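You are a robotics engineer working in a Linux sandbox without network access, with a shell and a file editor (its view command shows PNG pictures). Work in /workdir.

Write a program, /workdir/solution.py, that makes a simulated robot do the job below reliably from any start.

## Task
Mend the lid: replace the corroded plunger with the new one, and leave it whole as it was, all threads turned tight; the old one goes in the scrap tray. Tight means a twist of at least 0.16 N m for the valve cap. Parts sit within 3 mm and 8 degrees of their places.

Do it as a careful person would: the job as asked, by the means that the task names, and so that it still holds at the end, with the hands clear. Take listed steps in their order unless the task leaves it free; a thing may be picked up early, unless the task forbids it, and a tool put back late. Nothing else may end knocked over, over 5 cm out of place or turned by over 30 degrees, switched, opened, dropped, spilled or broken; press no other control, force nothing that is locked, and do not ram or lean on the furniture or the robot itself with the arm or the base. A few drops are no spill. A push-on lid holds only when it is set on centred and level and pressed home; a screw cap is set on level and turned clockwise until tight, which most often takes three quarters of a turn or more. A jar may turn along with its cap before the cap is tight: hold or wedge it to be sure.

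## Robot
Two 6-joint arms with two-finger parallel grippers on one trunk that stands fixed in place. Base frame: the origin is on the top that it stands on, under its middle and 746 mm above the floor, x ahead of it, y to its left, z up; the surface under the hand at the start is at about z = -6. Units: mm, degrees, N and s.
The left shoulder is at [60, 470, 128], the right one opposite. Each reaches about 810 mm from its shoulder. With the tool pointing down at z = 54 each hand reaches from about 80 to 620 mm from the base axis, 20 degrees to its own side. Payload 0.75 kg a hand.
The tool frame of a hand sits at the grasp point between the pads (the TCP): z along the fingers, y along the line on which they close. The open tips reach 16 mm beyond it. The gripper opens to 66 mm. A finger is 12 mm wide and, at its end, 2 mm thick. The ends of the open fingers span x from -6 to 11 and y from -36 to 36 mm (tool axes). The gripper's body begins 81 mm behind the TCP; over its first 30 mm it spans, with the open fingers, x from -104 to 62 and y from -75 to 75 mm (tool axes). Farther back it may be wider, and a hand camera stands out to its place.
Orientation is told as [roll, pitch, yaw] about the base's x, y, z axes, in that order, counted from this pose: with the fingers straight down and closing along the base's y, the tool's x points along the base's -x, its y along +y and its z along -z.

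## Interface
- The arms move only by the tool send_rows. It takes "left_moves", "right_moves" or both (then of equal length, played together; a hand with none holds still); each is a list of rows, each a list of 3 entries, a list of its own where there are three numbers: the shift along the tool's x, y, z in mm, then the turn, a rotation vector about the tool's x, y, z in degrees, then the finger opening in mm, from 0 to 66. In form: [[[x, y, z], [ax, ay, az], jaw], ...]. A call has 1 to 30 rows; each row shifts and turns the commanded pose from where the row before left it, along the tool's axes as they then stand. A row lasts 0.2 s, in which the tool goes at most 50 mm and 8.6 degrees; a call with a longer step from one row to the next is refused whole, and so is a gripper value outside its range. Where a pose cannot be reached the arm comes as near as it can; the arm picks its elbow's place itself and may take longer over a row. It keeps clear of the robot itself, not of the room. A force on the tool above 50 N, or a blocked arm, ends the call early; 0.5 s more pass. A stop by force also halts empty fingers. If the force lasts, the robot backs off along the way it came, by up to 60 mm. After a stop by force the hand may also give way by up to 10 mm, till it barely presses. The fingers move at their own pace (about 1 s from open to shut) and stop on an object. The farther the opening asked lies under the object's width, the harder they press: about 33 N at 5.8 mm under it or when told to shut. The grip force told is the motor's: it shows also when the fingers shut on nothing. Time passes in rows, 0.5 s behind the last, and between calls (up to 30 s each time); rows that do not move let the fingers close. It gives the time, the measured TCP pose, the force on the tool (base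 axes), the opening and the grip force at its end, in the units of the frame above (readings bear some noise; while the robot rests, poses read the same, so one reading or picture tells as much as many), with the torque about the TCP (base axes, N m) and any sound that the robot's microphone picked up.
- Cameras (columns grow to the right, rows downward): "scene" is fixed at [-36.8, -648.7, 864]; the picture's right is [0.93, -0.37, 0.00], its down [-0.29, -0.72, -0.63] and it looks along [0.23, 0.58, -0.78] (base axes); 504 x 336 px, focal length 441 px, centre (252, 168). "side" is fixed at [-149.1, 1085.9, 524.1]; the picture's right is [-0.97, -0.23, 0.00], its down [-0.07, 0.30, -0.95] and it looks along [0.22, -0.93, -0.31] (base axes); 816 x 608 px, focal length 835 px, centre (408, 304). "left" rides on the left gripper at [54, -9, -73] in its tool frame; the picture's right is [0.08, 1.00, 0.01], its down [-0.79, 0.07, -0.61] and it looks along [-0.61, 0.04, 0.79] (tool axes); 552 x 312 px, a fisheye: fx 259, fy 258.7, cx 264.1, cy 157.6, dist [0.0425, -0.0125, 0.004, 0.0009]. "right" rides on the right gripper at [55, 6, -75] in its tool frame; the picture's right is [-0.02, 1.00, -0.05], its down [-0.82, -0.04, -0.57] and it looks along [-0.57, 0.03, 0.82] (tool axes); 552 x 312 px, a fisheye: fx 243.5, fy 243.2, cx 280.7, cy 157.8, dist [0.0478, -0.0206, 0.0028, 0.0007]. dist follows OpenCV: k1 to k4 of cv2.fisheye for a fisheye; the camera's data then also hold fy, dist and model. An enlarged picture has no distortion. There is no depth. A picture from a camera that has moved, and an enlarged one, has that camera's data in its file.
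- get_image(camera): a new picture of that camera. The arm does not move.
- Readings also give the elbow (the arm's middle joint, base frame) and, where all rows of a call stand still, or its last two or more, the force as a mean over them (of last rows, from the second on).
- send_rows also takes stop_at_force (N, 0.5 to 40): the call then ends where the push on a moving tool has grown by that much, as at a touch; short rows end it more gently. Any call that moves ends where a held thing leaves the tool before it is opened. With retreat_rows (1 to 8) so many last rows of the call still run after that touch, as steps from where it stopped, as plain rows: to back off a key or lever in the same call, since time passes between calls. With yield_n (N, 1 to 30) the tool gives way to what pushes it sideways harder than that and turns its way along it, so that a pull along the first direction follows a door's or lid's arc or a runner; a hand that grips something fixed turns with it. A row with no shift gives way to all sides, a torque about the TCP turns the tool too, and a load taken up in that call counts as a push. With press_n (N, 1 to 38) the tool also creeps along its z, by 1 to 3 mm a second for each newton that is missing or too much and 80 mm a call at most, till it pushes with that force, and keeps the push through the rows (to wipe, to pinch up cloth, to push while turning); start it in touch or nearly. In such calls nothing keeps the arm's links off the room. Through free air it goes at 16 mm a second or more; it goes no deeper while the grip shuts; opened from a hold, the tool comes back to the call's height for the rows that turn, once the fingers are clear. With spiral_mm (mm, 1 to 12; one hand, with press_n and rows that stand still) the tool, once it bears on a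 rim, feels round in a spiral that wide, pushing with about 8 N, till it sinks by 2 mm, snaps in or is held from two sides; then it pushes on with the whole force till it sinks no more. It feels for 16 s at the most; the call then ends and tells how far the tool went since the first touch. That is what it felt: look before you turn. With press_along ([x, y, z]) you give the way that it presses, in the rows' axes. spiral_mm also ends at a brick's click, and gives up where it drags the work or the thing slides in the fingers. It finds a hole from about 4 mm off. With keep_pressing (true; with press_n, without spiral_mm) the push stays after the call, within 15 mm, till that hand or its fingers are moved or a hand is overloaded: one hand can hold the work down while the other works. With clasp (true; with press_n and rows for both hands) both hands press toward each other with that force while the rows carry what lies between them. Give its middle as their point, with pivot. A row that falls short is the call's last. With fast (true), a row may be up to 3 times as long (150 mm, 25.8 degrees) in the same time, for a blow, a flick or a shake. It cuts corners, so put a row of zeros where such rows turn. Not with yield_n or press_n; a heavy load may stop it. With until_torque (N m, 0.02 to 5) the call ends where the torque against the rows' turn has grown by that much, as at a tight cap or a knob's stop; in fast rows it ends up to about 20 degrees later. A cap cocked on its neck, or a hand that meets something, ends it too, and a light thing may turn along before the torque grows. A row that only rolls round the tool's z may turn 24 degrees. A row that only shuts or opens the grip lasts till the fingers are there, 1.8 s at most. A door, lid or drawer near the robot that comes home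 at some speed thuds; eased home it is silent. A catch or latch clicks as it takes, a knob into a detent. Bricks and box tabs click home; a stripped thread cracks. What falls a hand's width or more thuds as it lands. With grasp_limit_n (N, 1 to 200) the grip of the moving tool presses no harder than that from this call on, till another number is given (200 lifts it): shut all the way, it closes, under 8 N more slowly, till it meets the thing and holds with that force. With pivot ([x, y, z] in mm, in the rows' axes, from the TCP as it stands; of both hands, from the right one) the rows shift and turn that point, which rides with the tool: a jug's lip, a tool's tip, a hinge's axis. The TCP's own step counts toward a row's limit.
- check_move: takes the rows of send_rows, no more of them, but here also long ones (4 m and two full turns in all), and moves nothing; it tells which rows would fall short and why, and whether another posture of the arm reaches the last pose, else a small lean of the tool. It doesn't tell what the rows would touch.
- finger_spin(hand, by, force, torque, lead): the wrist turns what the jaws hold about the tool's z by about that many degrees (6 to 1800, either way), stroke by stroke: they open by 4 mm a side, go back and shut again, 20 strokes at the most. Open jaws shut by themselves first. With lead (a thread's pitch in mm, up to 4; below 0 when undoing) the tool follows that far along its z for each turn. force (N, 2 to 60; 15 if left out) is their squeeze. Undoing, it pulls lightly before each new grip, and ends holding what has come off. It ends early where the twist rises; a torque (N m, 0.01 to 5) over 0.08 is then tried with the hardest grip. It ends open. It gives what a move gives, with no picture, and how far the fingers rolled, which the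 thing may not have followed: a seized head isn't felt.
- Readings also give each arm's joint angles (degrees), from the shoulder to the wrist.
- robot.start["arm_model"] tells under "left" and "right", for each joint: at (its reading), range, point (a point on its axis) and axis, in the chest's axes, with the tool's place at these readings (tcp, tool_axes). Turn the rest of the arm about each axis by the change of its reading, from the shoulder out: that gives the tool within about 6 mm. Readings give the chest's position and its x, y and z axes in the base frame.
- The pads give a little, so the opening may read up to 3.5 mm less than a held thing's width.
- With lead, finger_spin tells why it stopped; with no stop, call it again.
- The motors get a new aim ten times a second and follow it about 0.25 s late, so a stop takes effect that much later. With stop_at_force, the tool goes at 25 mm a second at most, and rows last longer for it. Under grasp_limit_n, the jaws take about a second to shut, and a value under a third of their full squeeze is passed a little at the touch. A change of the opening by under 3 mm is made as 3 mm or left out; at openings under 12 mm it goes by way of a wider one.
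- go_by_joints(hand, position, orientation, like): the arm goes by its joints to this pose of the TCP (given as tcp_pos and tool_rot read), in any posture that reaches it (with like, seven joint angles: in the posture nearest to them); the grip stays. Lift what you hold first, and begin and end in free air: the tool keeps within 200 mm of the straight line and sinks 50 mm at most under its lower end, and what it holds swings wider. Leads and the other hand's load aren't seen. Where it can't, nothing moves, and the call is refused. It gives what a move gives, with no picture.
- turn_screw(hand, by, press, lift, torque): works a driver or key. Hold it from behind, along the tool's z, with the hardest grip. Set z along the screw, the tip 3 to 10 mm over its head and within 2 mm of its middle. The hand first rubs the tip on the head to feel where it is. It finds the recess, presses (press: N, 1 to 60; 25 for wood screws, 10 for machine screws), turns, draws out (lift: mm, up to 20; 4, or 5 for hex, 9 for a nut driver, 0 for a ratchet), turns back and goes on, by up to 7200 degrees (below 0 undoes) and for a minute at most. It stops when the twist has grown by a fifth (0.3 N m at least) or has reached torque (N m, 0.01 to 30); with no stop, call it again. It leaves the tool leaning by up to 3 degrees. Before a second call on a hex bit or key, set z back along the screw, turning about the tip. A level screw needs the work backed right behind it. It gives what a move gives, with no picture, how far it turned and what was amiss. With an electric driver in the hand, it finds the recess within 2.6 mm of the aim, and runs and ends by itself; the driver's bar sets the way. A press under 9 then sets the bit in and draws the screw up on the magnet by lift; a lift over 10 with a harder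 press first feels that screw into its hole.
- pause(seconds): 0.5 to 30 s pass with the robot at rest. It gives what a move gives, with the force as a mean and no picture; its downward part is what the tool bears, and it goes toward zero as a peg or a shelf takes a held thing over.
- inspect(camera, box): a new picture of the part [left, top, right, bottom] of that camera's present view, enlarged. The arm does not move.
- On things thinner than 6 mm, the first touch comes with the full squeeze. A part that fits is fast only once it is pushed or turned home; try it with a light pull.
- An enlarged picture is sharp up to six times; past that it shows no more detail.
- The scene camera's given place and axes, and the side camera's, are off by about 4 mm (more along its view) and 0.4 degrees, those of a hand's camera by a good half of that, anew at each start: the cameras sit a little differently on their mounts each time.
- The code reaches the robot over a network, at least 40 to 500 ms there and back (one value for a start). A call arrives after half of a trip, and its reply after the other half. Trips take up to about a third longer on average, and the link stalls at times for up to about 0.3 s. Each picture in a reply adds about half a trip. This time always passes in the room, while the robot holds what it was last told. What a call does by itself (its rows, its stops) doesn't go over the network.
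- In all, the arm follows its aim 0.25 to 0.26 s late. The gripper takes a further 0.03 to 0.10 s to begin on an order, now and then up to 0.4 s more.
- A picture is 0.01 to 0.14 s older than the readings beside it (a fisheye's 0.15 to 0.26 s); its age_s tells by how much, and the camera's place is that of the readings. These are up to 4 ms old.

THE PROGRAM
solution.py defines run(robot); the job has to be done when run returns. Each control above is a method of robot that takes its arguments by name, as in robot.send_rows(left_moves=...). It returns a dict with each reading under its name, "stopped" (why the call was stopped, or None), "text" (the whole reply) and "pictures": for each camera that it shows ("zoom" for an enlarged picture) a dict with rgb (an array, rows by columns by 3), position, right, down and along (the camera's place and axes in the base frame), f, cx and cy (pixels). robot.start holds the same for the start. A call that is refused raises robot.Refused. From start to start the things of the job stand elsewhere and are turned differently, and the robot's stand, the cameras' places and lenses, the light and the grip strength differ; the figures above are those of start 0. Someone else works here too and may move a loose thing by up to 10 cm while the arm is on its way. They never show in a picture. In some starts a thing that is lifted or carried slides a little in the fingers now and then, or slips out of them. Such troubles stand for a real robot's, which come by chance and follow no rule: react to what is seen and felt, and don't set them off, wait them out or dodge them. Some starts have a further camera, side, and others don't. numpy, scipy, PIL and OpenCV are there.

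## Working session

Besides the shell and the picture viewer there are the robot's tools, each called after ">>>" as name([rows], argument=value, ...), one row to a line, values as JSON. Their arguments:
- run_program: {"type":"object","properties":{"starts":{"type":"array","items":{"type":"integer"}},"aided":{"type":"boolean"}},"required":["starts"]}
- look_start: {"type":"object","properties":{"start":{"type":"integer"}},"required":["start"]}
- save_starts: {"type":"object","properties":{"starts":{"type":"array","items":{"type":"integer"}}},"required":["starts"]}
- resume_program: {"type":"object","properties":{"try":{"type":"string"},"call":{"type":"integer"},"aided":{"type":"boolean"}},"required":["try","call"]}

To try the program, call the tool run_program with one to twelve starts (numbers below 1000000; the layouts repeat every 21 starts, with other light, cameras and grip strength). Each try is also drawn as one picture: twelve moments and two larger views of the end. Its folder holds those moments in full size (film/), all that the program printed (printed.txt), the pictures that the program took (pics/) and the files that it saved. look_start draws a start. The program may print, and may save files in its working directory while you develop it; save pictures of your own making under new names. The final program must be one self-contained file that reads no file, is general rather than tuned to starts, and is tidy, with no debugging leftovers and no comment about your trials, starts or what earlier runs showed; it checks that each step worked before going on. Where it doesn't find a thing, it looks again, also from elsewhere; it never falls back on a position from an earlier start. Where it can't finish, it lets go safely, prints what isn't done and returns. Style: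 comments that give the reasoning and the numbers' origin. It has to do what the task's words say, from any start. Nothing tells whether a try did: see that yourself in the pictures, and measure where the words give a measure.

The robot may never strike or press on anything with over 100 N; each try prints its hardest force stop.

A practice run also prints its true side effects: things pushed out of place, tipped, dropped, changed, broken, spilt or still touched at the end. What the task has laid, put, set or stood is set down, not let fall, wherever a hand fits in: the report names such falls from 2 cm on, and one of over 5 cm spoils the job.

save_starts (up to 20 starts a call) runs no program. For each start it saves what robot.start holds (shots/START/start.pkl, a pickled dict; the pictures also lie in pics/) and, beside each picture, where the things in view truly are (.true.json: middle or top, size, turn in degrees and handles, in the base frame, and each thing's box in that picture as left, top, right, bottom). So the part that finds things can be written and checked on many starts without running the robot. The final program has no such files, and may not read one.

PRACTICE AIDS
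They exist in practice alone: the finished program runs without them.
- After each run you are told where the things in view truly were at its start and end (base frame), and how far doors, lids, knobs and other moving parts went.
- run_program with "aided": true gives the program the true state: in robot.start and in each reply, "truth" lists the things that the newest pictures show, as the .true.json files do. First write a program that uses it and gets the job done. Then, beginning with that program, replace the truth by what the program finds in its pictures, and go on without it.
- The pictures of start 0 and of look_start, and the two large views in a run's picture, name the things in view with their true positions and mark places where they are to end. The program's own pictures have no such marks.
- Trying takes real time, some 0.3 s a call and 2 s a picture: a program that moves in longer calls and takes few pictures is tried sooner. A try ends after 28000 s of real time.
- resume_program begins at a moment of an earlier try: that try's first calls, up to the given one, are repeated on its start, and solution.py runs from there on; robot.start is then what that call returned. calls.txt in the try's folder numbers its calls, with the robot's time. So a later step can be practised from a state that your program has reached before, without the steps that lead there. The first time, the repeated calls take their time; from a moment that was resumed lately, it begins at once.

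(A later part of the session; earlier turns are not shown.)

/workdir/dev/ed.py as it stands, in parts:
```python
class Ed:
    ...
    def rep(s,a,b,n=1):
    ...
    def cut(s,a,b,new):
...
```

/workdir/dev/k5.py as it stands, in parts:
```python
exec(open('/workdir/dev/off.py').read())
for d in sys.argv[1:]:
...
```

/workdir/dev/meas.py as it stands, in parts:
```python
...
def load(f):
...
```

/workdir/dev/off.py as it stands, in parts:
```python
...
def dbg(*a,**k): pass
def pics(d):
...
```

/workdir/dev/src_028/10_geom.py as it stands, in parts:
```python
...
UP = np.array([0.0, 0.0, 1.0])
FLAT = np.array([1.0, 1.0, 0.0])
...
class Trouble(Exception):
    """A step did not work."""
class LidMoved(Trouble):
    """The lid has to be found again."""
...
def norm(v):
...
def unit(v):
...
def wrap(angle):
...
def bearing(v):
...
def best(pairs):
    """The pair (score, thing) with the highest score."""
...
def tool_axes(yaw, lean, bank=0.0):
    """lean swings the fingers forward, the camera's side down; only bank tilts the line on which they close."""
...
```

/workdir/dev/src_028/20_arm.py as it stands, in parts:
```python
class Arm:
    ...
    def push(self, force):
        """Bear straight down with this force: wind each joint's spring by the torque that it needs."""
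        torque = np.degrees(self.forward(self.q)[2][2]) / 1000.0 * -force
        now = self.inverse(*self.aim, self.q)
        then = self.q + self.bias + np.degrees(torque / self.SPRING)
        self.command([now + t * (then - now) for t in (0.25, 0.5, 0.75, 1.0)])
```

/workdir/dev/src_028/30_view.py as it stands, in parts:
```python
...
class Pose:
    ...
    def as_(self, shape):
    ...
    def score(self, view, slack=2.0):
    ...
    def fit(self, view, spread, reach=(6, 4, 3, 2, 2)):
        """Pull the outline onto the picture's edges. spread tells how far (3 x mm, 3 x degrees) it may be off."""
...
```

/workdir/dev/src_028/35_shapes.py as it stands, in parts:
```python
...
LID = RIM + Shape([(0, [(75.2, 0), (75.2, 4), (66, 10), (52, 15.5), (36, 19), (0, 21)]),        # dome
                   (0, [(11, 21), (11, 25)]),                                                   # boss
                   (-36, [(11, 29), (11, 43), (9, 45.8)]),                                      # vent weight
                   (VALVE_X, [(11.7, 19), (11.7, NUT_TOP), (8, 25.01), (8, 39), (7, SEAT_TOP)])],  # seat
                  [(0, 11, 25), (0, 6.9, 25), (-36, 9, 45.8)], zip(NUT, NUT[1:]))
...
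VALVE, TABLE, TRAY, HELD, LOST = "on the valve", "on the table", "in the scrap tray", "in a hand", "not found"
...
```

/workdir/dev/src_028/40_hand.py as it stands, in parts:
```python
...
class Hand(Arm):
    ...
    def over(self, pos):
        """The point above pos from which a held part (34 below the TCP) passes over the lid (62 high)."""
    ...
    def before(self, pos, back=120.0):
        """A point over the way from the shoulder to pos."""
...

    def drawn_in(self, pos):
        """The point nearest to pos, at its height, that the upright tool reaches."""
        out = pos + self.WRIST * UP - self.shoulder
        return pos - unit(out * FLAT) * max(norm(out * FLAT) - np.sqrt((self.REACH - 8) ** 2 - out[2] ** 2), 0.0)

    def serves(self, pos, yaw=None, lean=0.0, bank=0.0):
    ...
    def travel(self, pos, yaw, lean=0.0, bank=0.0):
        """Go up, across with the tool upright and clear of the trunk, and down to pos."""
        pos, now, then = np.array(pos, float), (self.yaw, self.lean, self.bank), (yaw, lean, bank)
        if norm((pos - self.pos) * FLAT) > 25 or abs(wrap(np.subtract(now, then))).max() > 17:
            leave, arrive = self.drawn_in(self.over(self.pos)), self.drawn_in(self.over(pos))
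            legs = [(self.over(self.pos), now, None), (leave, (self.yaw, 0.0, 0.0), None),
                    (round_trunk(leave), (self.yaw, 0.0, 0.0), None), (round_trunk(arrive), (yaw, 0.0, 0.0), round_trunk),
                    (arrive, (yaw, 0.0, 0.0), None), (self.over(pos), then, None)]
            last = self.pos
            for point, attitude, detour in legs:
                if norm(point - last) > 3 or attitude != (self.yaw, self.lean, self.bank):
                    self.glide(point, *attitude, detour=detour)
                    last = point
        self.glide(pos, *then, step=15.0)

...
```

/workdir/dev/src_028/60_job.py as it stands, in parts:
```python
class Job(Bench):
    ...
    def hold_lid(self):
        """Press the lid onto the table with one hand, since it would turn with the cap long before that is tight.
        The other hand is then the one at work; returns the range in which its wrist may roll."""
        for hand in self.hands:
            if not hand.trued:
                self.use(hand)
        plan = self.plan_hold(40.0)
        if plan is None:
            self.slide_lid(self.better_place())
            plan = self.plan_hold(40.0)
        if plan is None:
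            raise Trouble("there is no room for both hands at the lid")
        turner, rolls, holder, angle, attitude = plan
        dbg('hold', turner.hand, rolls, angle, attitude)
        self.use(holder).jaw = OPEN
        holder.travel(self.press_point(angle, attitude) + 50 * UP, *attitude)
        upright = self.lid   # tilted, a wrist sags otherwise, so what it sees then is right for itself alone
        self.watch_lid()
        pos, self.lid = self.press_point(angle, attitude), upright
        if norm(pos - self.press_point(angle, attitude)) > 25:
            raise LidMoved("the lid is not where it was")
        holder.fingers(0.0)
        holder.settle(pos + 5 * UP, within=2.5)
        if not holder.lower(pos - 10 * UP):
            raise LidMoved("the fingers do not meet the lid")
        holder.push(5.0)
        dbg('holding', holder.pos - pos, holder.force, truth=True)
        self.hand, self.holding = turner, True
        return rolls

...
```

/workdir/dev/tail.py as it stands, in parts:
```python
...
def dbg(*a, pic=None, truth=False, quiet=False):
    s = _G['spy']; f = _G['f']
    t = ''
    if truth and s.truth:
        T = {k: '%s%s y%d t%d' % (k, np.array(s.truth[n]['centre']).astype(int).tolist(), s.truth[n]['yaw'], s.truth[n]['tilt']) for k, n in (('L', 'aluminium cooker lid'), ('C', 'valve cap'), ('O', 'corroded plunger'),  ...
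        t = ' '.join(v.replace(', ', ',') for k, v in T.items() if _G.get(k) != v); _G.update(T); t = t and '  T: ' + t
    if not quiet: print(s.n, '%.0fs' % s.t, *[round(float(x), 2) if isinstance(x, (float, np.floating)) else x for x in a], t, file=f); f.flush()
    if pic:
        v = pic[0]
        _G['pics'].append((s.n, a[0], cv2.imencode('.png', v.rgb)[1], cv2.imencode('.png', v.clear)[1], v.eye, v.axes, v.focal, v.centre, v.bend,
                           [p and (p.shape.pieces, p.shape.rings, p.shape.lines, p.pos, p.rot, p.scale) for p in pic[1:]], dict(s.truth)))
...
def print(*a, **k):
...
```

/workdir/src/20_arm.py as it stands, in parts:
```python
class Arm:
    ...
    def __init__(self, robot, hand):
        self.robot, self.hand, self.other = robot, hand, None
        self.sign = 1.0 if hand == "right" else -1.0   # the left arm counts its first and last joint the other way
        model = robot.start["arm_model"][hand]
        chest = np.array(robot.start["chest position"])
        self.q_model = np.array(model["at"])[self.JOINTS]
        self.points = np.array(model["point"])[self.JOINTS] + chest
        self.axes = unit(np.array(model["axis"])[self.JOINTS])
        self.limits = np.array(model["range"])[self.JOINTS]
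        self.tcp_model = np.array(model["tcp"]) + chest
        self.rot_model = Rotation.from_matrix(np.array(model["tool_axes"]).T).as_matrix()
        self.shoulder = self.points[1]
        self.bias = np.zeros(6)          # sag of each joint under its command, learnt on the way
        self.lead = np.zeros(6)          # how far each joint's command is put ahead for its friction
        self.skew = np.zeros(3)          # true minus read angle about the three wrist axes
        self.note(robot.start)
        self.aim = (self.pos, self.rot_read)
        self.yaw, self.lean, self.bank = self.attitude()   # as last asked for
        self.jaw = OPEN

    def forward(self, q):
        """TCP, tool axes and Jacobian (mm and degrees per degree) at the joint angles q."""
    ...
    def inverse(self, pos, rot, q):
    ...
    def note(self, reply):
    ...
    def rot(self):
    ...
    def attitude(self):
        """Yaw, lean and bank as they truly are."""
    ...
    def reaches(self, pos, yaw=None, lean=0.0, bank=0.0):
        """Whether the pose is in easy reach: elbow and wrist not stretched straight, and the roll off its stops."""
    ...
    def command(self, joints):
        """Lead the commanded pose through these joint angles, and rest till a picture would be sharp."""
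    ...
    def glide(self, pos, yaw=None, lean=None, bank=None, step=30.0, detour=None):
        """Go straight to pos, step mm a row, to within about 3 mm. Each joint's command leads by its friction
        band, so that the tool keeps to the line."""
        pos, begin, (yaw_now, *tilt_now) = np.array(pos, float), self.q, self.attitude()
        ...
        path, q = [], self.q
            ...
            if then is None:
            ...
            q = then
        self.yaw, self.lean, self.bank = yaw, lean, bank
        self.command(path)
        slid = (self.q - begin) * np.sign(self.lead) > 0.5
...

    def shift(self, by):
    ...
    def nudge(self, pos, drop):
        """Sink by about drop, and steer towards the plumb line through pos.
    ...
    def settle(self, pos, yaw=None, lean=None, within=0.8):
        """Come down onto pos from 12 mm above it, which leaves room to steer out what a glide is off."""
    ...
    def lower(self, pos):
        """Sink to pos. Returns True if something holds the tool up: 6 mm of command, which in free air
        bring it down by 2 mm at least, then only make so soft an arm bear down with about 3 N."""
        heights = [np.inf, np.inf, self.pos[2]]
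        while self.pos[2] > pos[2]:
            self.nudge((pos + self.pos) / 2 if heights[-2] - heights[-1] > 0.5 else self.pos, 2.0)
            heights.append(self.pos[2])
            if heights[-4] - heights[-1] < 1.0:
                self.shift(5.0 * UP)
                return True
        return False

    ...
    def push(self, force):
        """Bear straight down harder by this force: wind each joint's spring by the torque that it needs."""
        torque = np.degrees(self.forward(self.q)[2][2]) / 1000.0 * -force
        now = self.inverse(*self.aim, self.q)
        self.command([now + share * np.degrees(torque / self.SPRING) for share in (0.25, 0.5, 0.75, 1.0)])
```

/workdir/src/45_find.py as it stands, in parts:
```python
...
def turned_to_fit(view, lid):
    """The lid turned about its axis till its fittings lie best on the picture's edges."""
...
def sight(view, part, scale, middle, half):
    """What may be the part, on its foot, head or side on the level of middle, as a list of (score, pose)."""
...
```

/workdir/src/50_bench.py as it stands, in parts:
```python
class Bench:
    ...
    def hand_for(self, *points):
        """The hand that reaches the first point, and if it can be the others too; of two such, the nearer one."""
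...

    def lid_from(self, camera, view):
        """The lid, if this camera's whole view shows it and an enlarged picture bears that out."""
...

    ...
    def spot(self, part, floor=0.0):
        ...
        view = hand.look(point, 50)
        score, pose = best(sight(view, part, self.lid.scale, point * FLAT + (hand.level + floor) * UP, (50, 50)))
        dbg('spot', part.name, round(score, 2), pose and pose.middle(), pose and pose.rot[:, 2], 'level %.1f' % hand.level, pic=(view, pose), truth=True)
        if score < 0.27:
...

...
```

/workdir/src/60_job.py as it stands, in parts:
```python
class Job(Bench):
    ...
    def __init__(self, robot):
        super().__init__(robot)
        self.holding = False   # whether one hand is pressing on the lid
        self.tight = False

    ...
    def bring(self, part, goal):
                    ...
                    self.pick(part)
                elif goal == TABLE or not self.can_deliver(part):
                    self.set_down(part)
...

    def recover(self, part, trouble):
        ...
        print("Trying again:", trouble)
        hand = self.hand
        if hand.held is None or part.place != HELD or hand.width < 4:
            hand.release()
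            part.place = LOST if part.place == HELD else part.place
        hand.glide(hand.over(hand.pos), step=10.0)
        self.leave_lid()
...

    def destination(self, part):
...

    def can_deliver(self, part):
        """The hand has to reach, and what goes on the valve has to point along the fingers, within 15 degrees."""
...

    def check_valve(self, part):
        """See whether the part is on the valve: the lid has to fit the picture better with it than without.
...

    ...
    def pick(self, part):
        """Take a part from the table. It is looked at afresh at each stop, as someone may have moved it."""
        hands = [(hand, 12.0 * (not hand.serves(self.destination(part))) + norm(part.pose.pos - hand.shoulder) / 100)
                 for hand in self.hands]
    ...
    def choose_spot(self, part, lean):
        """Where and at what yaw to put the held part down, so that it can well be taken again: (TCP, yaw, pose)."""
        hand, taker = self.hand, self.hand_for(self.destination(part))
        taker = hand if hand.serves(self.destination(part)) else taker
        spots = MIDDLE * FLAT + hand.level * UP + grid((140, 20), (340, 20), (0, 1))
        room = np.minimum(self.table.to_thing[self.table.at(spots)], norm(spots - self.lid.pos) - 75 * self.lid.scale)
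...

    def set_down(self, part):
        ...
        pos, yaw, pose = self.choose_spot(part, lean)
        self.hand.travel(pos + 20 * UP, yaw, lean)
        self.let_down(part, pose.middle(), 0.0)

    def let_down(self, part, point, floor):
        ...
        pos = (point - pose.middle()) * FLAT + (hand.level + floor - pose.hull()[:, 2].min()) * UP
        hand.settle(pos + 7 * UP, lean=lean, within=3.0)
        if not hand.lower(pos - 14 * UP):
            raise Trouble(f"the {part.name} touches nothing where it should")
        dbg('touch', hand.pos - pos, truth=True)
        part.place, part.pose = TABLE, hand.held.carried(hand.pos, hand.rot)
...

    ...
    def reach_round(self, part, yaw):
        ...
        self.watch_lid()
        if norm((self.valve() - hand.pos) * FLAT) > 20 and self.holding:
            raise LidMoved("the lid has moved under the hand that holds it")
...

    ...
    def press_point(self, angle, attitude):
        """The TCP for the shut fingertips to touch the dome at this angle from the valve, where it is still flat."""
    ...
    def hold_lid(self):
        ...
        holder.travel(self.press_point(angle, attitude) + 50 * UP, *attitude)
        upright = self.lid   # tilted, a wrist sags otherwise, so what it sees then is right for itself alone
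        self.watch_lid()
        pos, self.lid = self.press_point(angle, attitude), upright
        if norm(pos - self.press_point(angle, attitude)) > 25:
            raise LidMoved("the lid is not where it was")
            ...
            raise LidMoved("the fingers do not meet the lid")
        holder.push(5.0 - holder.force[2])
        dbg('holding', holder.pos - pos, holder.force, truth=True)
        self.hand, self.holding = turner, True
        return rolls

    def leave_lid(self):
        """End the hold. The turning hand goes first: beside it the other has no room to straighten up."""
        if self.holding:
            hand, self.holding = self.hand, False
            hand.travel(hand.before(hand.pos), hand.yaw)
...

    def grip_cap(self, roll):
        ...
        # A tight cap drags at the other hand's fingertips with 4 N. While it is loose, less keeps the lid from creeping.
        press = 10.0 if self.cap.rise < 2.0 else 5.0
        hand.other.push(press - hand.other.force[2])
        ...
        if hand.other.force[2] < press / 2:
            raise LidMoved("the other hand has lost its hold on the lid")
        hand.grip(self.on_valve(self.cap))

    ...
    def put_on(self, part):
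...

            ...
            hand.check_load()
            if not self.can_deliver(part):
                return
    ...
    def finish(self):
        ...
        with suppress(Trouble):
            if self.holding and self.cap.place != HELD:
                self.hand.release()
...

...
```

```bash
cd /workdir; for s in 18 16; do echo == $s; grep -E "hold|press|PRINT|!!" runs/029_start$s/dbg.txt | sed 's/np.float64//g' | cut -c1-130 | head -42; done
```

```text
== 18
93 108s hold right ((0.0), (150.0)) 225 ((-188.69511775476127), -28.0, 28.0) 
111 148s holding [-0.6 -0.   4.1] [ 1.2  1.4 10.2]   T: L[145,97,12] y-103 t0 C[137,63,33] y28 t0
125 170s press 10.0 [1.5 1.1 9. ] [113.8 153.3  24. ] 
132 184s press 10.0 [ 0.2 -2.8  9.4] [113.8 153.2  24. ] 
145 205s press 10.0 [ 1.  -1.9  5.9] [113.4 153.8  23.8] 
152 218s press 10.0 [ 1.   2.9 16.6] [112.8 153.7  23.6] 
159 232s press 5.0 [-1.  -5.2 -2.7] [112.8 153.5  23.8] 
159 232s PRINT Trying again: the other hand has lost its hold on the lid 
182 278s hold right ((-10.0), (150.0)) 240 ((-188.94540054950863), -28.0, 28.0) 
202 319s holding [ 0.9 -2.1  3.4] [-2.1 -0.6  9.8]   T: L[145,93,12] y-104 t0 C[137,59,36] y-96 t0
216 341s press 5.0 [-2.4 -2.4  0.9] [105.1 141.4  24. ] 
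216 341s PRINT Trying again: the other hand has lost its hold on the lid 
239 387s hold right ((0.0), (150.0)) 225 ((-188.82007235034484), -28.0, 28.0) 
260 429s holding [ 0.1 -0.8  3.5] [ 1.7 -1.6  4.9]   T: L[146,90,12] y-104 t0 C[138,56,36] y-96 t0
274 451s press 5.0 [0.7 0.4 6. ] [115.3 147.2  24. ] 
281 465s press 5.0 [ 0.6 -2.2  0.7] [114.9 147.7  24. ] 
281 465s PRINT Trying again: the other hand has lost its hold on the lid 
303 510s hold right ((0.0), (150.0)) 225 ((-188.8149688735676), -28.0, 28.0) 
323 550s holding [ 0.4 -2.   4.2] [-1.8 -0.5  8.7]   T: L[147,89,12] y-103 t0 C[138,55,36] y52 t0
338 574s press 5.0 [-1.1 -1.1  0.4] [116.  143.7  24.9] 
338 574s PRINT Trying again: the other hand has lost its hold on the lid 
359 617s hold right ((0.0), (150.0)) 225 ((-188.7127086842894), -28.0, 28.0) 
379 658s holding [0.6 0.4 3.9] [ 2.1 -1.   5.4]   T: L[147,87,12] y-103 t0 C[139,53,36] y52 t0
392 679s press 5.0 [ 2.5 -3.4  2.2] [117.1 144.4  24.3] 
392 679s PRINT Trying again: the other hand has lost its hold on the lid 
413 722s hold right ((0.0), (150.0)) 225 ((-188.69770556223), -28.0, 28.0) 
432 762s holding [ 0.4 -1.1  4.2] [0.7 0.6 8.2]   T: L[148,85,12] y-103 t0 C[140,51,36] y51 t0
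444 782s press 5.0 [ 0.4 -1.4  2.1] [117.2 141.4  24.4] 
444 782s PRINT Trying again: the other hand has lost its hold on the lid 
465 826s hold right ((0.0), (150.0)) 225 ((-188.66218506895078), -28.0, 28.0) 
485 866s holding [ 0.3 -2.2  4.3] [ 1.  -3.4  7. ]   T: L[149,82,12] y-103 t0 C[141,48,36] y52 t0
496 884s press 5.0 [ 0.6 -4.2  3.8] [117.3 137.9  24.7] 
503 898s press 5.0 [ 2.1 -1.2  2.4] [117.2 137.9  24.6] 
503 898s PRINT Trying again: the other hand has lost its hold on the lid 
524 941s hold right ((0.0), (150.0)) 225 ((-188.62126202367244), -28.0, 28.0) 
544 982s holding [-0.3 -1.5  2.5] [ 0.8 -1.1  5.2]   T: L[149,79,12] y-102 t0 C[142,45,37] y-158 t0
556 1002s press 5.0 [1.3 2.1 5.7] [116.8 136.   24. ] 
563 1015s press 5.0 [0.2 1.3 5.6] [116.8 136.1  23.9] 
576 1036s press 5.0 [0.8 0.5 5.2] [116.6 136.   23.9] 
583 1050s press 5.0 [ 0.3 -3.   4.9] [116.5 136.   23.9] 
590 1063s press 5.0 [ 1.  -1.2  4. ] [116.4 135.8  24. ] 
597 1077s press 5.0 [ 0.4 -1.   1.6] [116.4 135.8  24. ] 
== 16
44 48s hold right ((-150.0), (-20.0)) 225 ((40.74627653915701), -28.0, -28.0) 
64 82s holding [ 0.3 -0.   1.8] [ 0.3 -1.3  4.4]   T: L[200,102,13] y-121 t0 C[181,71,37] y-127 t0
74 97s press 10.0 [ 1.2 -1.9 11.7] [196.  169.4  30.7] 
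86 115s press 10.0 [-2.  -0.6 10.2] [195.7 169.5  30.6] 
99 133s press 5.0 [-2.2 -1.   1.6] [195.3 169.8  30.9] 
99 133s PRINT Trying again: the other hand has lost its hold on the lid 
119 166s hold right ((-150.0), (-20.0)) 225 ((40.60995126980444), -28.0, -28.0) 
139 199s holding [ 1.  -0.2  2.9] [-1.2 -1.2  4.5]   T: L[200,100,13] y-122 t0 C[181,68,38] y133 t0
150 215s press 5.0 [-0.7 -1.3  3.9] [197.  167.2  31.2] 
157 227s press 5.0 [-1.1 -0.4  6.7] [197.  167.4  31.2] 
170 245s press 5.0 [ 0.4 -0.5  5.7] [197.1 167.4  31.2] 
177 256s press 5.0 [-0.5  0.9  6.7] [197.6 167.7  30.9] 
191 275s press 5.0 [-1.5  0.5  6.6] [197.5 168.2  30.6] 
198 287s press 5.0 [-0.6  0.5  3.7] [197.5 168.3  30.4] 
205 298s press 5.0 [-0.7  1.2  3.8] [197.5 168.3  30.4] 
212 309s press 5.0 [-0.6  2.   4.4] [197.5 168.3  30.4] 
413 564s hold right ((-150.0), (-20.0)) 225 ((40.55789758131061), -28.0, -28.0) 
433 596s holding [-0.3 -0.7  2.9] [-3.  -0.8  5. ]   T: L[201,97,13] y-120 t0 C[182,65,41] y-12 t0 N[182,65,33] y69 t0
456 627s press 5.0 [-0.1 -1.   3.3] [194.9 163.6  31.4] 
474 649s press 5.0 [-2.8  1.2  7.8] [195.4 164.8  29.8] 
497 677s press 5.0 [-1.  -1.9 -0.7] [194.8 164.9  30. ] 
497 677s PRINT Trying again: the other hand has lost its hold on the lid 
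518 717s hold right ((-150.0), (-20.0)) 225 ((40.369405054614774), -28.0, -28.0) 
538 749s holding [ 0.5 -0.6  2. ] [-1.1 -1.5  5.2]   T: L[201,92,13] y-121 t0 C[182,61,39] y89 t0 N[182,61,33] y67 t0
562 782s press 5.0 [-1.1 -1.2  1. ] [196.9 160.   31. ] 
562 782s PRINT Trying again: the other hand has lost its hold on the lid 
583 822s hold right ((-150.0), (-20.0)) 225 ((40.40551305097466), -28.0, -28.0) 
603 854s holding [-0.9 -0.7  1.5] [ 1.7 -0.8  8.6]   T: L[202,90,13] y-121 t0 C[183,58,39] y89 t0 N[183,58,33] y67 t0
627 886s press 5.0 [-0.8 -1.4  4.4] [196.3 156.8  30.8] 
645 909s press 5.0 [-0.1 -0.1  0.3] [195.1 160.9  24.4] 
645 909s PRINT Trying again: the other hand has lost its hold on the lid 
666 948s hold right ((-150.0), (-10.0)) 225 ((40.590120565891525), -28.0, -28.0) 
686 980s holding [-0.6 -2.   2.4] [ 0.6 -1.   7.7]   T: L[206,82,13] y-129 t0 C[183,53,39] y-44 t0 N[183,53,33] y59 t0
709 1012s press 5.0 [ 0.4 -1.   2.2] [207.7 150.7  31.2] 
709 1012s PRINT Trying again: the other hand has lost its hold on the lid 
731 1052s PRINT Not done: the valve cap does not come tight. 
736 1062s PRINT the valve cap is on the valve; the corroded plunger is in the scrap tray; the new plunger is on the valve; the cap
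```

```bash
cd /workdir && sed -n '/== corroded plunger in a hand/,$p' runs/029_start0/dbg.txt | cut -c1-220; python dev/moved.py 029 | cut -c1-200
```

```text
201 354s == corroded plunger in a hand -> in the scrap tray 
205 359s tray [  45.9 -186.4   -1.6]   T: O[62,-188,82] y-73 t0
207 362s load [ 2.   0.  33.2] -> [ 2.2  0.  32.6] [0.5 0.3] 0.88 [0.6 0.6 0.6 0.7 0.8 0.9 0.7 0.6 0.5 0.5 0.5] 
232 396s PRINT Trying again: the corroded plunger touches nothing where it should 
233 399s == corroded plunger in a hand -> in the scrap tray 
235 401s tray [  46.9 -192.1   -1.6]   T: O[50,-193,96] y-51 t71 T[50,-205,5] y-105 t0
237 403s load [ 2.2  0.  32.6] -> [-0.8 -1.2 25.1] [6.9 0.8] 0.52 [0.5 0.5 0.5 0.6 0.6 0.6 0.5 0.5 0.6 0.5 0.5] 
255 428s touch [ -0.3   0.4 -11. ]   T: O[51,-200,5] y-50 t71
259 434s spot corroded plunger 0.77 [  41.5 -195.6    7.5] [0. 1. 0.] level -1.6   T: O[47,-197,4] y180 t90 T[49,-205,5] y-105 t0
259 434s fine [  41.5 -195.1    6.4] [0. 1. 0.] 0.87 
260 434s in tray [  44.8 -193.3   -1.6] [  41.5 -195.1    6.4] 1.0 36 
260 434s == new plunger on the table -> on the valve 
260 434s plan 10.6 left 45.0 0.0 
266 451s spot new plunger 0.94 [ 41.8 120.8   6.5] [ 0. -0.  1.] level -6.4 
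267 451s plan 2.0 left 45.0 0.0 
269 454s spot new plunger 0.91 [ 41.8 120.6   6.5] [-0. -0.  1.] level -6.4 
275 463s settle [ 0.2 -0.8  0.5] 
287 480s grip 11.5 13.32 [ 2.5  1.2 29.9] [ 0. -0. -1.] 
289 483s load [ 2.5  0.  29.9] -> [ 3.5  0.  29.9] [ 1.6 -0. ] 0.81 [0.5 0.5 0.5 0.5 0.6 0.8 0.6 0.6 0.5 0.3 0.3] 
289 483s == new plunger in a hand -> on the valve 
295 495s lid 0.95 0.7 valve [ 163.5 -100.8   31.9] yaw -86.9 rise 0.0   T: N[163,-90,61] y166 t1
297 497s lid 0.94 0.71 valve [ 163.2 -100.8   32.1] yaw -86.9 rise 0.0   T: N[166,-95,57] y166 t0
298 497s load [ 3.5  0.  29.9] -> [ 3.6  0.  33.4] [ 1.3 -0.1] 0.82 [0.4 0.4 0.4 0.4 0.7 0.8 0.6 0.6 0.4 0.4 0.3] 
298 497s == new plunger in a hand -> on the valve 
298 497s spot for new plunger 3.17 (array([226.5,  35.9,  27. ]), -68.9866120071445) -1.3 
298 497s PRINT Trying again: the left arm does not reach [ 165. -104.  102.] 
298 497s PRINT Not done: the left arm does not reach [ 165. -104.   94.]. 
298 497s spot for new plunger 3.17 (array([226.5,  35.9,  27. ]), -68.9866120071445) -1.3 
302 509s PRINT the valve cap is on the table; the corroded plunger is in the scrap tray; the new plunger is in a hand; the cap has not been tightened. 
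302 509s END 46 pics, cpu 18   T: N[164,-97,31] y-173 t0
s/029_start0 scrap tray between 231 232 [  50. -191.    5.] [  50. -204.    5.] [('left', [238.8, 417.7, 247.2], [1.1, -0.9, 2.2]), ('right', [45.3, -182.5, 17.3], [2.0, -2.9, 86.3])]
/029_start15 scrap tray between 199 200 [ 106. -254.    7.] [ 106. -252.    7.] [('left', [239.4, 418.5, 248.0], [-2.4, 3.3, 0.1]), ('right', [105.8, -247.6, 33.3], [-2.1, -3.5, 83.4])]
```

```bash
cd /workdir && grep -h "touch \[" runs/02[789]*/dbg.txt | cut -c1-60 | awk '{$1="";$2="";print}' | cut -d']' -f1 | tr '\n' ' '; echo; python dev/calls.py 029_start0 208-232 | cut -c1-150; grep -B4 "PRINT Trying again: the lid is not" runs/029_start17/dbg.txt | sed 's/np.float64//g' | cut -c1-170 | head -24;  grep -B6 -A8 "valve cap is not where" runs/029_start8/dbg.txt | cut -c1-170
```

```text
  touch [ 1.1 -0.4 0.8   touch [2.3 3.1 1.    touch [ 0.7 -1. -1.    touch [ 0.5 -0.3 -0.5   touch [ 0.1 1.4 -0.4   touch [ 0.6 -0.4 1.    touch [-0.1 1.8 1.3   touch [ 0.1 1.6 -0.5   touch [ 0.4 1.4 -0.5   touch [ 1.5 -0.3 -1.9   touch [0.1 1.1 1.3   touch [ 0.6 -2.3 -1.4   touch [0.3 0.4 0.1   touch [-0.1 1.2 0.3   touch [ 1.4 -1.9 -1.6   touch [ 0.5 -0.4 0.3   touch [-0.1 1.5 -0.9   touch [-0.2 1.4 0.7   touch [-0.4 2.9 -0.    touch [-0.9 0.4 1.9   touch [ 0.7 -0.1 -1.3   touch [ 0.8 1.7 -1.4   touch [ -0.3 0.4 -11.    touch [0.4 0.8 0.2   touch [0.4 0.6 0.1   touch [ 0.2 -0. -0.7   touch [-1.1 0.5 -2.3   touch [-0.1 0.8 -0.5   touch [ 0.7 2. -1.4   touch [1. 1. 1.8   touch [-0.4 1.8 1.1   touch [ 0.9 1.2 -0.7   touch [-0.5 1.3 -1.5   touch [ 1.2 0.5 -1.8   touch [-0.1 1.8 -2.6   touch [ 1.1 -0.7 1.1   touch [0.9 1.4 1.4 
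208 364.2 r 3 [-3.2  1.8  9.5] [0.1 0.  0.3] 0 | [  45.8 -182.8   54.7] [ 2.2 -1.5 86.2] F [2.3 0.9 4.5] 0.09 w 11.5 33.2 
209 365.6 r 2 [ 1.  -0.2  2.1] [0. 0. 0.] 0 | [  45.5 -183.5   52.3] [ 2.1 -1.5 86.2] F [0.9 0.3 2.7] 0.1 w 11.5 33.0 
210 366.9 r 2 [ 0.1 -3.4  2.7] [ 0. -0.  0.] 0 | [  45.6 -184.4   48.6] [ 2.1 -1.5 86.2] F [-1.6  0.4  2.9] -0.15 w 11.5 33.0 
211 368.3 r 2 [-0.2 -0.6  3.5] [ 0. -0.  0.] 0 | [  45.8 -184.3   45.3] [ 2.1 -1.5 86.2] F [-1.5  1.   2.1] -0.13 w 11.5 32.9 
212 369.6 r 2 [-0.1 -0.4  3.3] [ 0. -0.  0.] 0 | [  45.8 -183.1   42.2] [ 2.1 -1.5 86.3] F [-0.9  1.1  3.5] -0.13 w 11.5 32.7 
213 371.0 r 2 [ 0.4 -0.2  1.5] [ 0. -0.  0.] 0 | [  45.9 -183.8   41. ] [ 2.1 -1.5 86.3] F [-1.2  0.4  2.6] -0.11 w 11.5 33.2 
214 372.3 r 2 [ 0.1 -0.2  1.8] [ 0. -0.  0.] 0 | [  45.8 -183.7   39.5] [ 2.1 -1.5 86.3] F [-0.7  1.   4.2] -0.1 w 11.5 32.7 
215 373.7 r 2 [ 0.2 -0.2  1.8] [ 0. -0.  0.] 0 | [  45.9 -183.7   38.2] [ 2.1 -1.5 86.3] F [-2.4  0.9  3.4] -0.1 w 11.5 32.7 
216 375.0 r 2 [ 0.2 -0.2  1.8] [ 0. -0.  0.] 0 | [  46.5 -184.8   35.7] [ 2.1 -1.5 86.3] F [-1.3  1.3  3.6] -0.1 w 11.5 33.1 
217 376.4 r 2 [-0.2 -0.1  2. ] [ 0. -0.  0.] 0 | [  46.5 -184.7   34.6] [ 2.1 -1.5 86.3] F [-1.3 -0.8  3.8] -0.09 w 11.5 33.0 
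218 377.7 r 2 [-0.2 -0.1  2. ] [ 0. -0.  0.] 0 | [  46.6 -184.6   33.8] [ 2.1 -1.5 86.3] F [-1.5  0.3  5.2] -0.09 w 11.5 33.3 
219 379.0 r 2 [-0.1 -0.1  2. ] [ 0. -0.  0.] 0 | [  46.5 -184.4   33.8] [ 2.1 -1.6 86.3] F [ 0.6 -2.4 14.9] 0.0 w 11.5 33.0 
220 380.4 r 2 [ 0.1 -0.1  2. ] [ 0. -0.  0.] 0 | [  46.5 -182.2   33.6] [ 2.1 -2.1 86.3] F [-2.2 -3.9 18.2] -0.05 w 11.5 32.4 
221 381.7 r 2 [ 0.1 -0.1  2. ] [ 0. -0.  0.] 0 | [  46.7 -180.2   32.6] [ 2.2 -2.6 86.3] F [-1.8 -2.9 19. ] -0.05 w 11.5 32.9 
222 383.1 r 2 [1.4 3.  0.6] [ 0. -0.  0.] 0 | [  46.6 -179.7   32.5] [ 2.2 -2.8 86.3] F [ 0.3 -1.  18.6] 0.14 w 11.5 32.9 
223 384.4 r 2 [ 0.1 -0.1  2. ] [ 0. -0.  0.] 0 | [  46.6 -178.4   32. ] [ 2.2 -3.1 86.3] F [-0.1 -0.8 19.5] 0.08 w 11.5 32.4 
224 385.8 r 2 [ 0.1 -0.1  2. ] [ 0. -0.  0.] 0 | [  46.7 -176.5   30.7] [ 2.2 -3.6 86.3] F [ 1.   0.6 19.8] 0.22 w 11.5 33.5 
225 387.1 r 2 [1.1 0.4 0.5] [ 0. -0.  0.] 0 | [  46.7 -176.3   30.5] [ 2.2 -3.7 86.3] F [ 0.2  5.1 18.6] 0.16 w 11.5 32.6 
226 388.4 r 2 [ 0.1 -0.1  2. ] [ 0. -0.  0.] 0 | [  46.8 -175.5   30.2] [ 2.2 -4.  86.3] F [ 0.3  2.7 21.1] 0.18 w 11.5 32.3 
227 389.8 r 2 [ 0.1 -0.1  2. ] [ 0. -0.  0.] 0 | [  46.9 -173.8   28.7] [ 2.2 -4.4 86.3] F [ 1.1  0.9 21.1] 0.14 w 11.5 33.2 
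228 391.1 r 2 [1.1 0.5 0.5] [ 0. -0.  0.] 0 | [  46.9 -173.8   28.6] [ 2.2 -4.4 86.2] F [ 1.5  4.4 21.7] 0.16 w 11.5 33.3 
229 392.4 r 2 [ 0.1 -0.1  2. ] [ 0. -0.  0.] 0 | [  46.6 -173.1   27.6] [ 2.2 -4.6 86.2] F [ 1.8  4.9 21. ] 0.11 w 11.5 32.9 
230 393.8 r 2 [1.1 0.4 0.5] [ 0. -0.  0.] 0 | [  46.8 -172.5   26.8] [ 2.2 -4.7 86.1] F [ 2.3  7.8 20.5] 0.16 w 11.5 32.8 
231 395.1 r 2 [1.1 0.5 0.5] [ 0. -0.  0.] 0 | [  46.7 -172.5   26.5] [ 2.2 -4.8 86. ] F [ 2.6  7.9 20.9] 0.14 w 11.5 32.5 
232 396.4 r 2 [ 0.1 -0.1  2. ] [ 0. -0.  0.] 0 | [  45.3 -182.5   17.3] [ 2.  -2.9 86.3] F [1.4 3.9 9.9] 0.2 w 11.5 33.4 
37 58s eye [ 0.1 -0.4  1.7] 0.82 
37 58s trued right [ 2.7  1.5 -4.1] 145.48 [207.6  20.4  -4.6] 
37 58s hold right ((-10.0), (150.0)) 135 ((-131.8215107349119), 0.0, 45.0) 
44 80s lid 0.6 0.72 valve [259.   16.8  25.7] yaw -35.6 rise -0.7 
44 80s PRINT Trying again: the lid is not where it was 
--
148 285s lid 0.9 0.86 valve [235.   -6.   33.8] yaw -34.9 rise 2.8 
148 285s == valve cap on the valve -> on the table 
148 285s hold right ((-10.0), (150.0)) 135 ((-132.23696592501864), 0.0, 45.0) 
157 309s lid 0.6 0.76 valve [258.   10.1  25.4] yaw -34.7 rise 2.1 
157 309s PRINT Trying again: the lid is not where it was 
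--
240 468s lid 0.9 0.82 valve [236.  -10.2  34. ] yaw -34.6 rise 2.8 
240 468s == valve cap on the valve -> on the table 
240 468s hold right ((-30.0), (150.0)) 135 ((-172.27727389042127), -28.0, 28.0) 
250 496s lid 0.75 0.81 valve [255.3   6.5  24.9] yaw -34.3 rise 2.8 
250 496s PRINT Trying again: the lid is not where it was 
--
571 1052s lid 0.92 0.43 valve [238.  -22.   33.8] yaw -36.8 rise 0.0 
571 1052s lid 0.92 0.83 valve [238.2 -21.7  33.9] yaw -36.3 rise 4.9 
571 1052s hold right ((40.0), (150.0)) 135 ((-122.35333825638011), 0.0, 45.0) 
580 1076s lid 0.58 0.78 valve [258.9  -4.   24.7] yaw -35.9 rise 4.9 
580 1076s PRINT Trying again: the lid is not where it was 
--
258 324s down [ 1.4  2.2 -0.2]   T: L[259,-102,15] y-98 t0 N[255,-139,36] y-178 t1
262 328s lid 0.9 0.54 valve [ 261.5 -139.7   36.3] yaw -94.6 rise 0.0   T: N[255,-139,36] y-178 t0
262 328s lid 0.9 0.75 valve [ 261.6 -139.8   36.2] yaw -94.5 rise 0.7 
262 328s == valve cap on the table -> on the valve 
262 328s plan 0.9 right 90.0 0.0 
266 333s spot valve cap 0.0 None None level -6.4   T: C[353,-265,12] y134 t0
266 333s PRINT Trying again: the valve cap is not where it was 
268 336s == valve cap not found -> on the valve 
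284 343s find valve cap 0.7 [ 355.7 -271.7   -5.9] [0.8, 0.21, 0.8] 
284 343s == valve cap on the table -> on the valve 
284 343s plan 1.1 right 0.0 0.0 
287 352s spot valve cap 0.94 [ 357.3 -266.9   11.8] [0. 0. 1.] level -6.4 
288 352s plan 1.1 right 0.0 0.0 
290 354s spot valve cap 0.91 [ 356.9 -266.7   12.2] [0. 0. 1.] level -6.4 
297 362s grip 27.4 27.89 [ 2.3  0.4 30.9] [ 0. -0. -1.] 
```

```bash
cd /workdir && cat > dev/k6.py <<'E'
exec(open('/workdir/dev/off.py').read())
import re
for d in sorted(glob.glob('runs/02[89]_*')):
    txt=open(d+'/dbg.txt').read().split('\n'); ns=[]
    for i,l in enumerate(txt):
        if ' hold ' in l and 'PRINT' not in l: ns.append((int(txt[i+1].split()[0]),re.sub('np.float64','',l)[-40:]))
    P=pics(d); seen=set()
    for n0,l in ns:
        key=l[-14:]
        if key in seen: continue
        seen.add(key)
        prev=[p for p in P if p[0]<n0 and p[1] in('lid','lid_from')][-1][3][0]
        for n,tag,v,Q,T in P:
            if n==n0 and tag=='rim':
                r=Q[0]; f=r.fit(v,[10,10,10,5,5,0],(12,9,6,4,3,2))
                lid=turned_to_fit(v,f.as_(LID)).fit(v,[3,3,3,1,1,3])
                print(d[5:],n,key,'tight %.2f'%r.score(v),(r.pos-prev.pos).round(),'free %.2f'%f.score(v),(f.pos-prev.pos).round(),'tilt',np.degrees(f.rot[:2,2]).round(1),'dyaw %.1f'%wrap(bearing(lid.rot[:,0])-T['aluminium cooker lid']['yaw']))
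E
python dev/k6.py
cat > dev/k7.py <<'E'
import pickle,glob,numpy as np
free=[];touch=[]
for d in sorted(glob.glob('runs/02[789]_*')):
    L=pickle.load(open(d+'/calls.pkl','rb')); seq=[]
    for i,(n,k,o) in enumerate(L):
        if n!='send_rows': seq=[]; continue
        h='left' if 'left_moves' in k else 'right'; m=k[h+'_moves']; s=np.linalg.norm(m[0][0]); pure=len(m)==2 and np.linalg.norm(m[0][1])<0.01
        if pure and abs(s-5)<0.02 and len(seq)>6:
            z=np.array(seq); base=np.median(z[:-4,1][-5:]); touch.append(np.r_[z[-4:,1]-base]); 
            for j in range(3,len(z)-5): free.append((z[j,1]-np.median(z[max(0,j-5):j,1]),z[j-1,0]-z[j,0],z[j-3,0]-z[j,0],d,i-len(z)+j+1))
        if pure: seq.append((o[h+'_tcp_pos'][2],o[h+'_contact_force'][2]))
        else: seq=[]
f=np.array([x[:3] for x in free]); t=np.array(touch)
print(len(f),np.percentile(f,[0,1,5,50,95,99,100],axis=0).round(1).T); print(len(t),np.percentile(t,[0,10,25,50,75,90,100],axis=0).round(1).T)
print(sorted(free,key=lambda x:-x[0])[:6])
E
python dev/k7.py
```

```text
028_start12 52 -28.0, -28.0)  tight 0.86 [-14.  -0.   7.] free 0.88 [-14.  -0.   7.] tilt [-1.1  0.5] dyaw -1.8
028_start14 42  -28.0, 28.0)  tight 0.88 [ 2.  1. -2.] free 0.88 [ 2.  1. -2.] tilt [0.2 0. ] dyaw 0.2
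028_start2 45  -28.0, 28.0)  tight 0.79 [-3.  9.  8.] free 0.81 [-4.  9.  7.] tilt [-0.3  0.6] dyaw 0.7
028_start9 61  -28.0, 28.0)  tight 0.87 [ 6.  4. -3.] free 0.87 [ 5.  3. -5.] tilt [-0.5  0.9] dyaw -0.8
029_start0 44 -28.0, -28.0)  tight 0.86 [ 1. -1. -7.] free 0.86 [ 1. -1. -7.] tilt [-0.1 -0.2] dyaw -0.5
029_start1 51 -28.0, -28.0)  tight 0.83 [-10.  -3.   2.] free 0.85 [-10.  -3.   2.] tilt [-0.7  0.5] dyaw -1.1
029_start13 45 ), 0.0, 45.0)  tight 0.71 [-2. -1.  0.] free 0.70 [-3. -7. -4.] tilt [-3.5  0. ] dyaw -4.7
029_start15 46 -28.0, -28.0)  tight 0.90 [ 1. -7. 11.] free 0.89 [ 1. -7. 11.] tilt [-0.4 -0.1] dyaw 0.6
029_start16 51 -28.0, -28.0)  tight 0.84 [14.  6.  4.] free 0.84 [14.  6.  4.] tilt [0.9 0.3] dyaw 2.5
029_start17 44 ), 0.0, 45.0)  tight 0.60 [15. 15. -6.] free 0.70 [15. 13. -8.] tilt [-0.3  2.6] dyaw 1.5
029_start17 250  -28.0, 28.0)  tight 0.75 [19. 16. -9.] free 0.77 [19. 16. -9.] tilt [0.3 0.5] dyaw 2.0
029_start18 101  -28.0, 28.0)  tight 0.79 [20. -8. -4.] free 0.79 [20. -9. -6.] tilt [-0.   1.1] dyaw -0.3
029_start8 60  -28.0, 28.0)  tight 0.92 [-24.  -0.   9.] free 0.93 [-24.  -0.   9.] tilt [-0.5  0.5] dyaw -1.5
721 [[-4.3 -1.7 -1.1  0.3  2.8  4.9  9.4]
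 [-0.5 -0.1  0.1  1.8  3.3  4.1  5.2]
 [-0.8  0.1  2.4  5.4  8.9 10.4 17.5]]
124 [[-2.1 -0.4  0.2  0.8  2.   2.9  6.4]
 [-1.7  1.4  2.3  4.   5.5  7.2 10. ]
 [ 0.3  3.2  5.2  6.9  9.  11.5 23.3]
 [ 0.5  4.7  7.8  9.7 11.8 16.4 27.9]]
[(np.float64(9.4), np.float64(0.0), np.float64(0.40000000000000213), 'runs/029_start17', 67), (np.float64(7.550000000000001), np.float64(-0.09999999999999787), np.float64(5.900000000000002), 'runs/029_start17', 66), (np.float64(5.7), np.float64(0.5), np.float64(8.599999999999998), 'runs/029_start17', 65), (np.float64(5.6), np.float64(0.10000000000000142), np.float64(6.600000000000001), 'runs/029_start17', 178), (np.float64(5.500000000000001), np.float64(0.09999999999999787), np.float64(5.800000000000001), 'runs/029_start17', 601), (np.float64(5.25), np.float64(-0.09999999999999787), np.float64(2.200000000000003), 'runs/029_start17', 602)]
```

```bash
cd /workdir && python - <<'E'
exec(open('/workdir/dev/ed.py').read())
with Ed('20_arm.py') as e:
    e.rep('''"""Bear straight down harder by this force: wind each joint's spring by the torque that it needs."""
        torque = np.degrees(self.forward(self.q)[2][2]) / 1000.0 * -force
        now = self.inverse(*self.aim, self.q)
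''','''"""Bear straight down with this force: wind each joint's spring by the torque that it needs."""
        torque = np.degrees(self.forward(self.q)[2][2]) / 1000.0 * (self.pushing - force)
        now, self.pushing = self.inverse(*self.aim, self.q), force
''')
    e.rep('''        self.note(robot.start)
''','''        self.pushing = 0.0               # the force by which the command is wound downwards
        self.note(robot.start)
''')
    e.rep('''        self.yaw, self.lean, self.bank = yaw, lean, bank
        self.command(path)''','''        self.yaw, self.lean, self.bank, self.pushing = yaw, lean, bank, 0.0
        self.command(path)''')
    e.cut('''        """Sink to pos. Returns True''','''                self.shift(5.0 * UP)''','''        """Sink to pos. Returns True if something holds the tool up: 6 mm of command, which in free air
        bring it down by 2 mm at least, hardly move it then, or the force grows by more than friction explains."""
        heights, forces = [np.inf, np.inf, self.pos[2]], []
        while self.pos[2] > pos[2]:
            forces.append(self.force[2])
            self.nudge((pos + self.pos) / 2 if heights[-2] - heights[-1] > 0.5 else self.pos, 2.0)
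            heights.append(self.pos[2])
            if heights[-4] - heights[-1] < 1.0 or self.force[2] > np.median(forces) + 10.0:
''')
with Ed('40_hand.py') as e:
    e.cut('''    def drawn_in(self, pos):''','''        return pos - unit(out * FLAT)''','''    def drawn_in(self, pos, attitude=(0.0, 0.0)):
        """The point nearest to pos, at its height, that the tool reaches."""
        out = pos - self.WRIST * tool_axes(*attitude)[:, 2] - self.shoulder
''')
    e.rep('''            legs = [(self.over(self.pos), now, None), (leave, (self.yaw, 0.0, 0.0), None),''','''            legs = [(self.drawn_in(self.over(self.pos), now), now, None), (leave, (self.yaw, 0.0, 0.0), None),''')
    e.rep('''(arrive, (yaw, 0.0, 0.0), None), (self.over(pos), then, None)]''','''(arrive, (yaw, 0.0, 0.0), None), (self.drawn_in(self.over(pos), then), then, None)]''')
with Ed('50_bench.py') as e:
    e.rep('''        score, pose = best(sight(view, part, self.lid.scale, point * FLAT + (hand.level + floor) * UP, (50, 50)))
''','''        levels = hand.level + floor + np.array([0, -8, 8] if abs(hand.lean) > 10 else [0])   # leaning, it misreads its height
        score, pose = best(pair for z in levels for pair in sight(view, part, self.lid.scale, point * FLAT + z * UP, (50, 50)))
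''')
with Ed('60_job.py') as e:
    e.rep("        self.holding = False   # whether one hand is pressing on the lid\n","        self.holding = None   # the height of the hand that presses on the lid, while it does\n")
    e.rep("hand.glide(hand.over(hand.pos), step=10.0)","hand.glide(hand.drawn_in(hand.over(hand.pos), hand.attitude()), step=10.0)")
    e.rep("elif goal == TABLE or not self.can_deliver(part):","elif goal == TABLE or not (self.delivers(self.hand, part) and self.well_held(part)):")
    e.cut('''    def can_deliver(self, part):''','''    def check_valve''','''    def delivers(self, hand, part):
        """Whether the hand reaches the part's destination, with 15 mm to spare for aiming."""
        return hand.serves(hand.before(self.destination(part), -15.0))

    def well_held(self, part):
        """What goes on the valve has to point along the fingers, within 15 degrees."""
        return part is self.old or self.hand.held.rot[2, 2] < -0.966

''')
    e.rep("12.0 * (not hand.serves(self.destination(part)))","12.0 * (not self.delivers(hand, part))")
    e.rep('''        hand, taker = self.hand, self.hand_for(self.destination(part))
        taker = hand if hand.serves(self.destination(part)) else taker
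''','''        hand = self.hand
        taker = hand if self.delivers(hand, part) else hand.other
''')
    e.rep("if not self.can_deliver(part):","if not self.well_held(part):")
    e.rep("self.hand.travel(pos + 20 * UP, yaw, lean)","self.hand.travel(pos + 28 * UP, yaw, lean)")
    e.rep('''        hand.settle(pos + 7 * UP, lean=lean, within=3.0)
        if not hand.lower(pos - 14 * UP):
            raise Trouble(f"the {part.name} touches nothing where it should")
''','''        doubt = (6.0 + abs(lean) / 5) * UP   # an upright hand knows its height to 3 mm, a leaning one to 11
        hand.settle(pos + doubt, lean=lean, within=3.0)
        hand.lower(pos - doubt)
''')
    e.rep("> 20 and self.holding:","> 20 and self.holding is not None:")
    e.rep("upright = self.lid   # tilted, a wrist sags otherwise, so what it sees then is right for itself alone","upright = self.lid   # tilted, a hand misreads its place by up to 3 cm: what it sees is right for itself alone")
    e.rep("self.press_point(angle, attitude)) > 25:","self.press_point(angle, attitude)) > 50:")
    e.rep("holder.push(5.0 - holder.force[2])","holder.push(5.0)")
    e.rep("self.hand, self.holding = turner, True","self.hand, self.holding = turner, holder.pos[2]")
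    e.rep('''        if self.holding:
            hand, self.holding = self.hand, False''','''        if self.holding is not None:
            hand, self.holding = self.hand, None''')
    e.cut('''        press = 10.0 if''','''            raise LidMoved("the other hand has lost''','''        hand.other.push(10.0 if self.cap.rise < 2.0 else 5.0)
        dbg('press', hand.other.pushing, hand.other.force, hand.other.pos)
        if hand.other.pos[2] < self.holding - 4.0:   # it has slid down the dome
''')
    e.rep("if self.holding and self.cap.place != HELD:","if self.holding is not None and self.cap.place != HELD:")
E
grep -n "grid((36, 2)" src/50_bench.py; dev/build.sh
```

```text
122:        rim = rim.search(view, grid((36, 2), (36, 2), (0, 1)), 2.0)[1].fit(view, [3, 3, 3, tilt, tilt, 0], (8, 6, 4, 3, 2))
1690 solution.py
```

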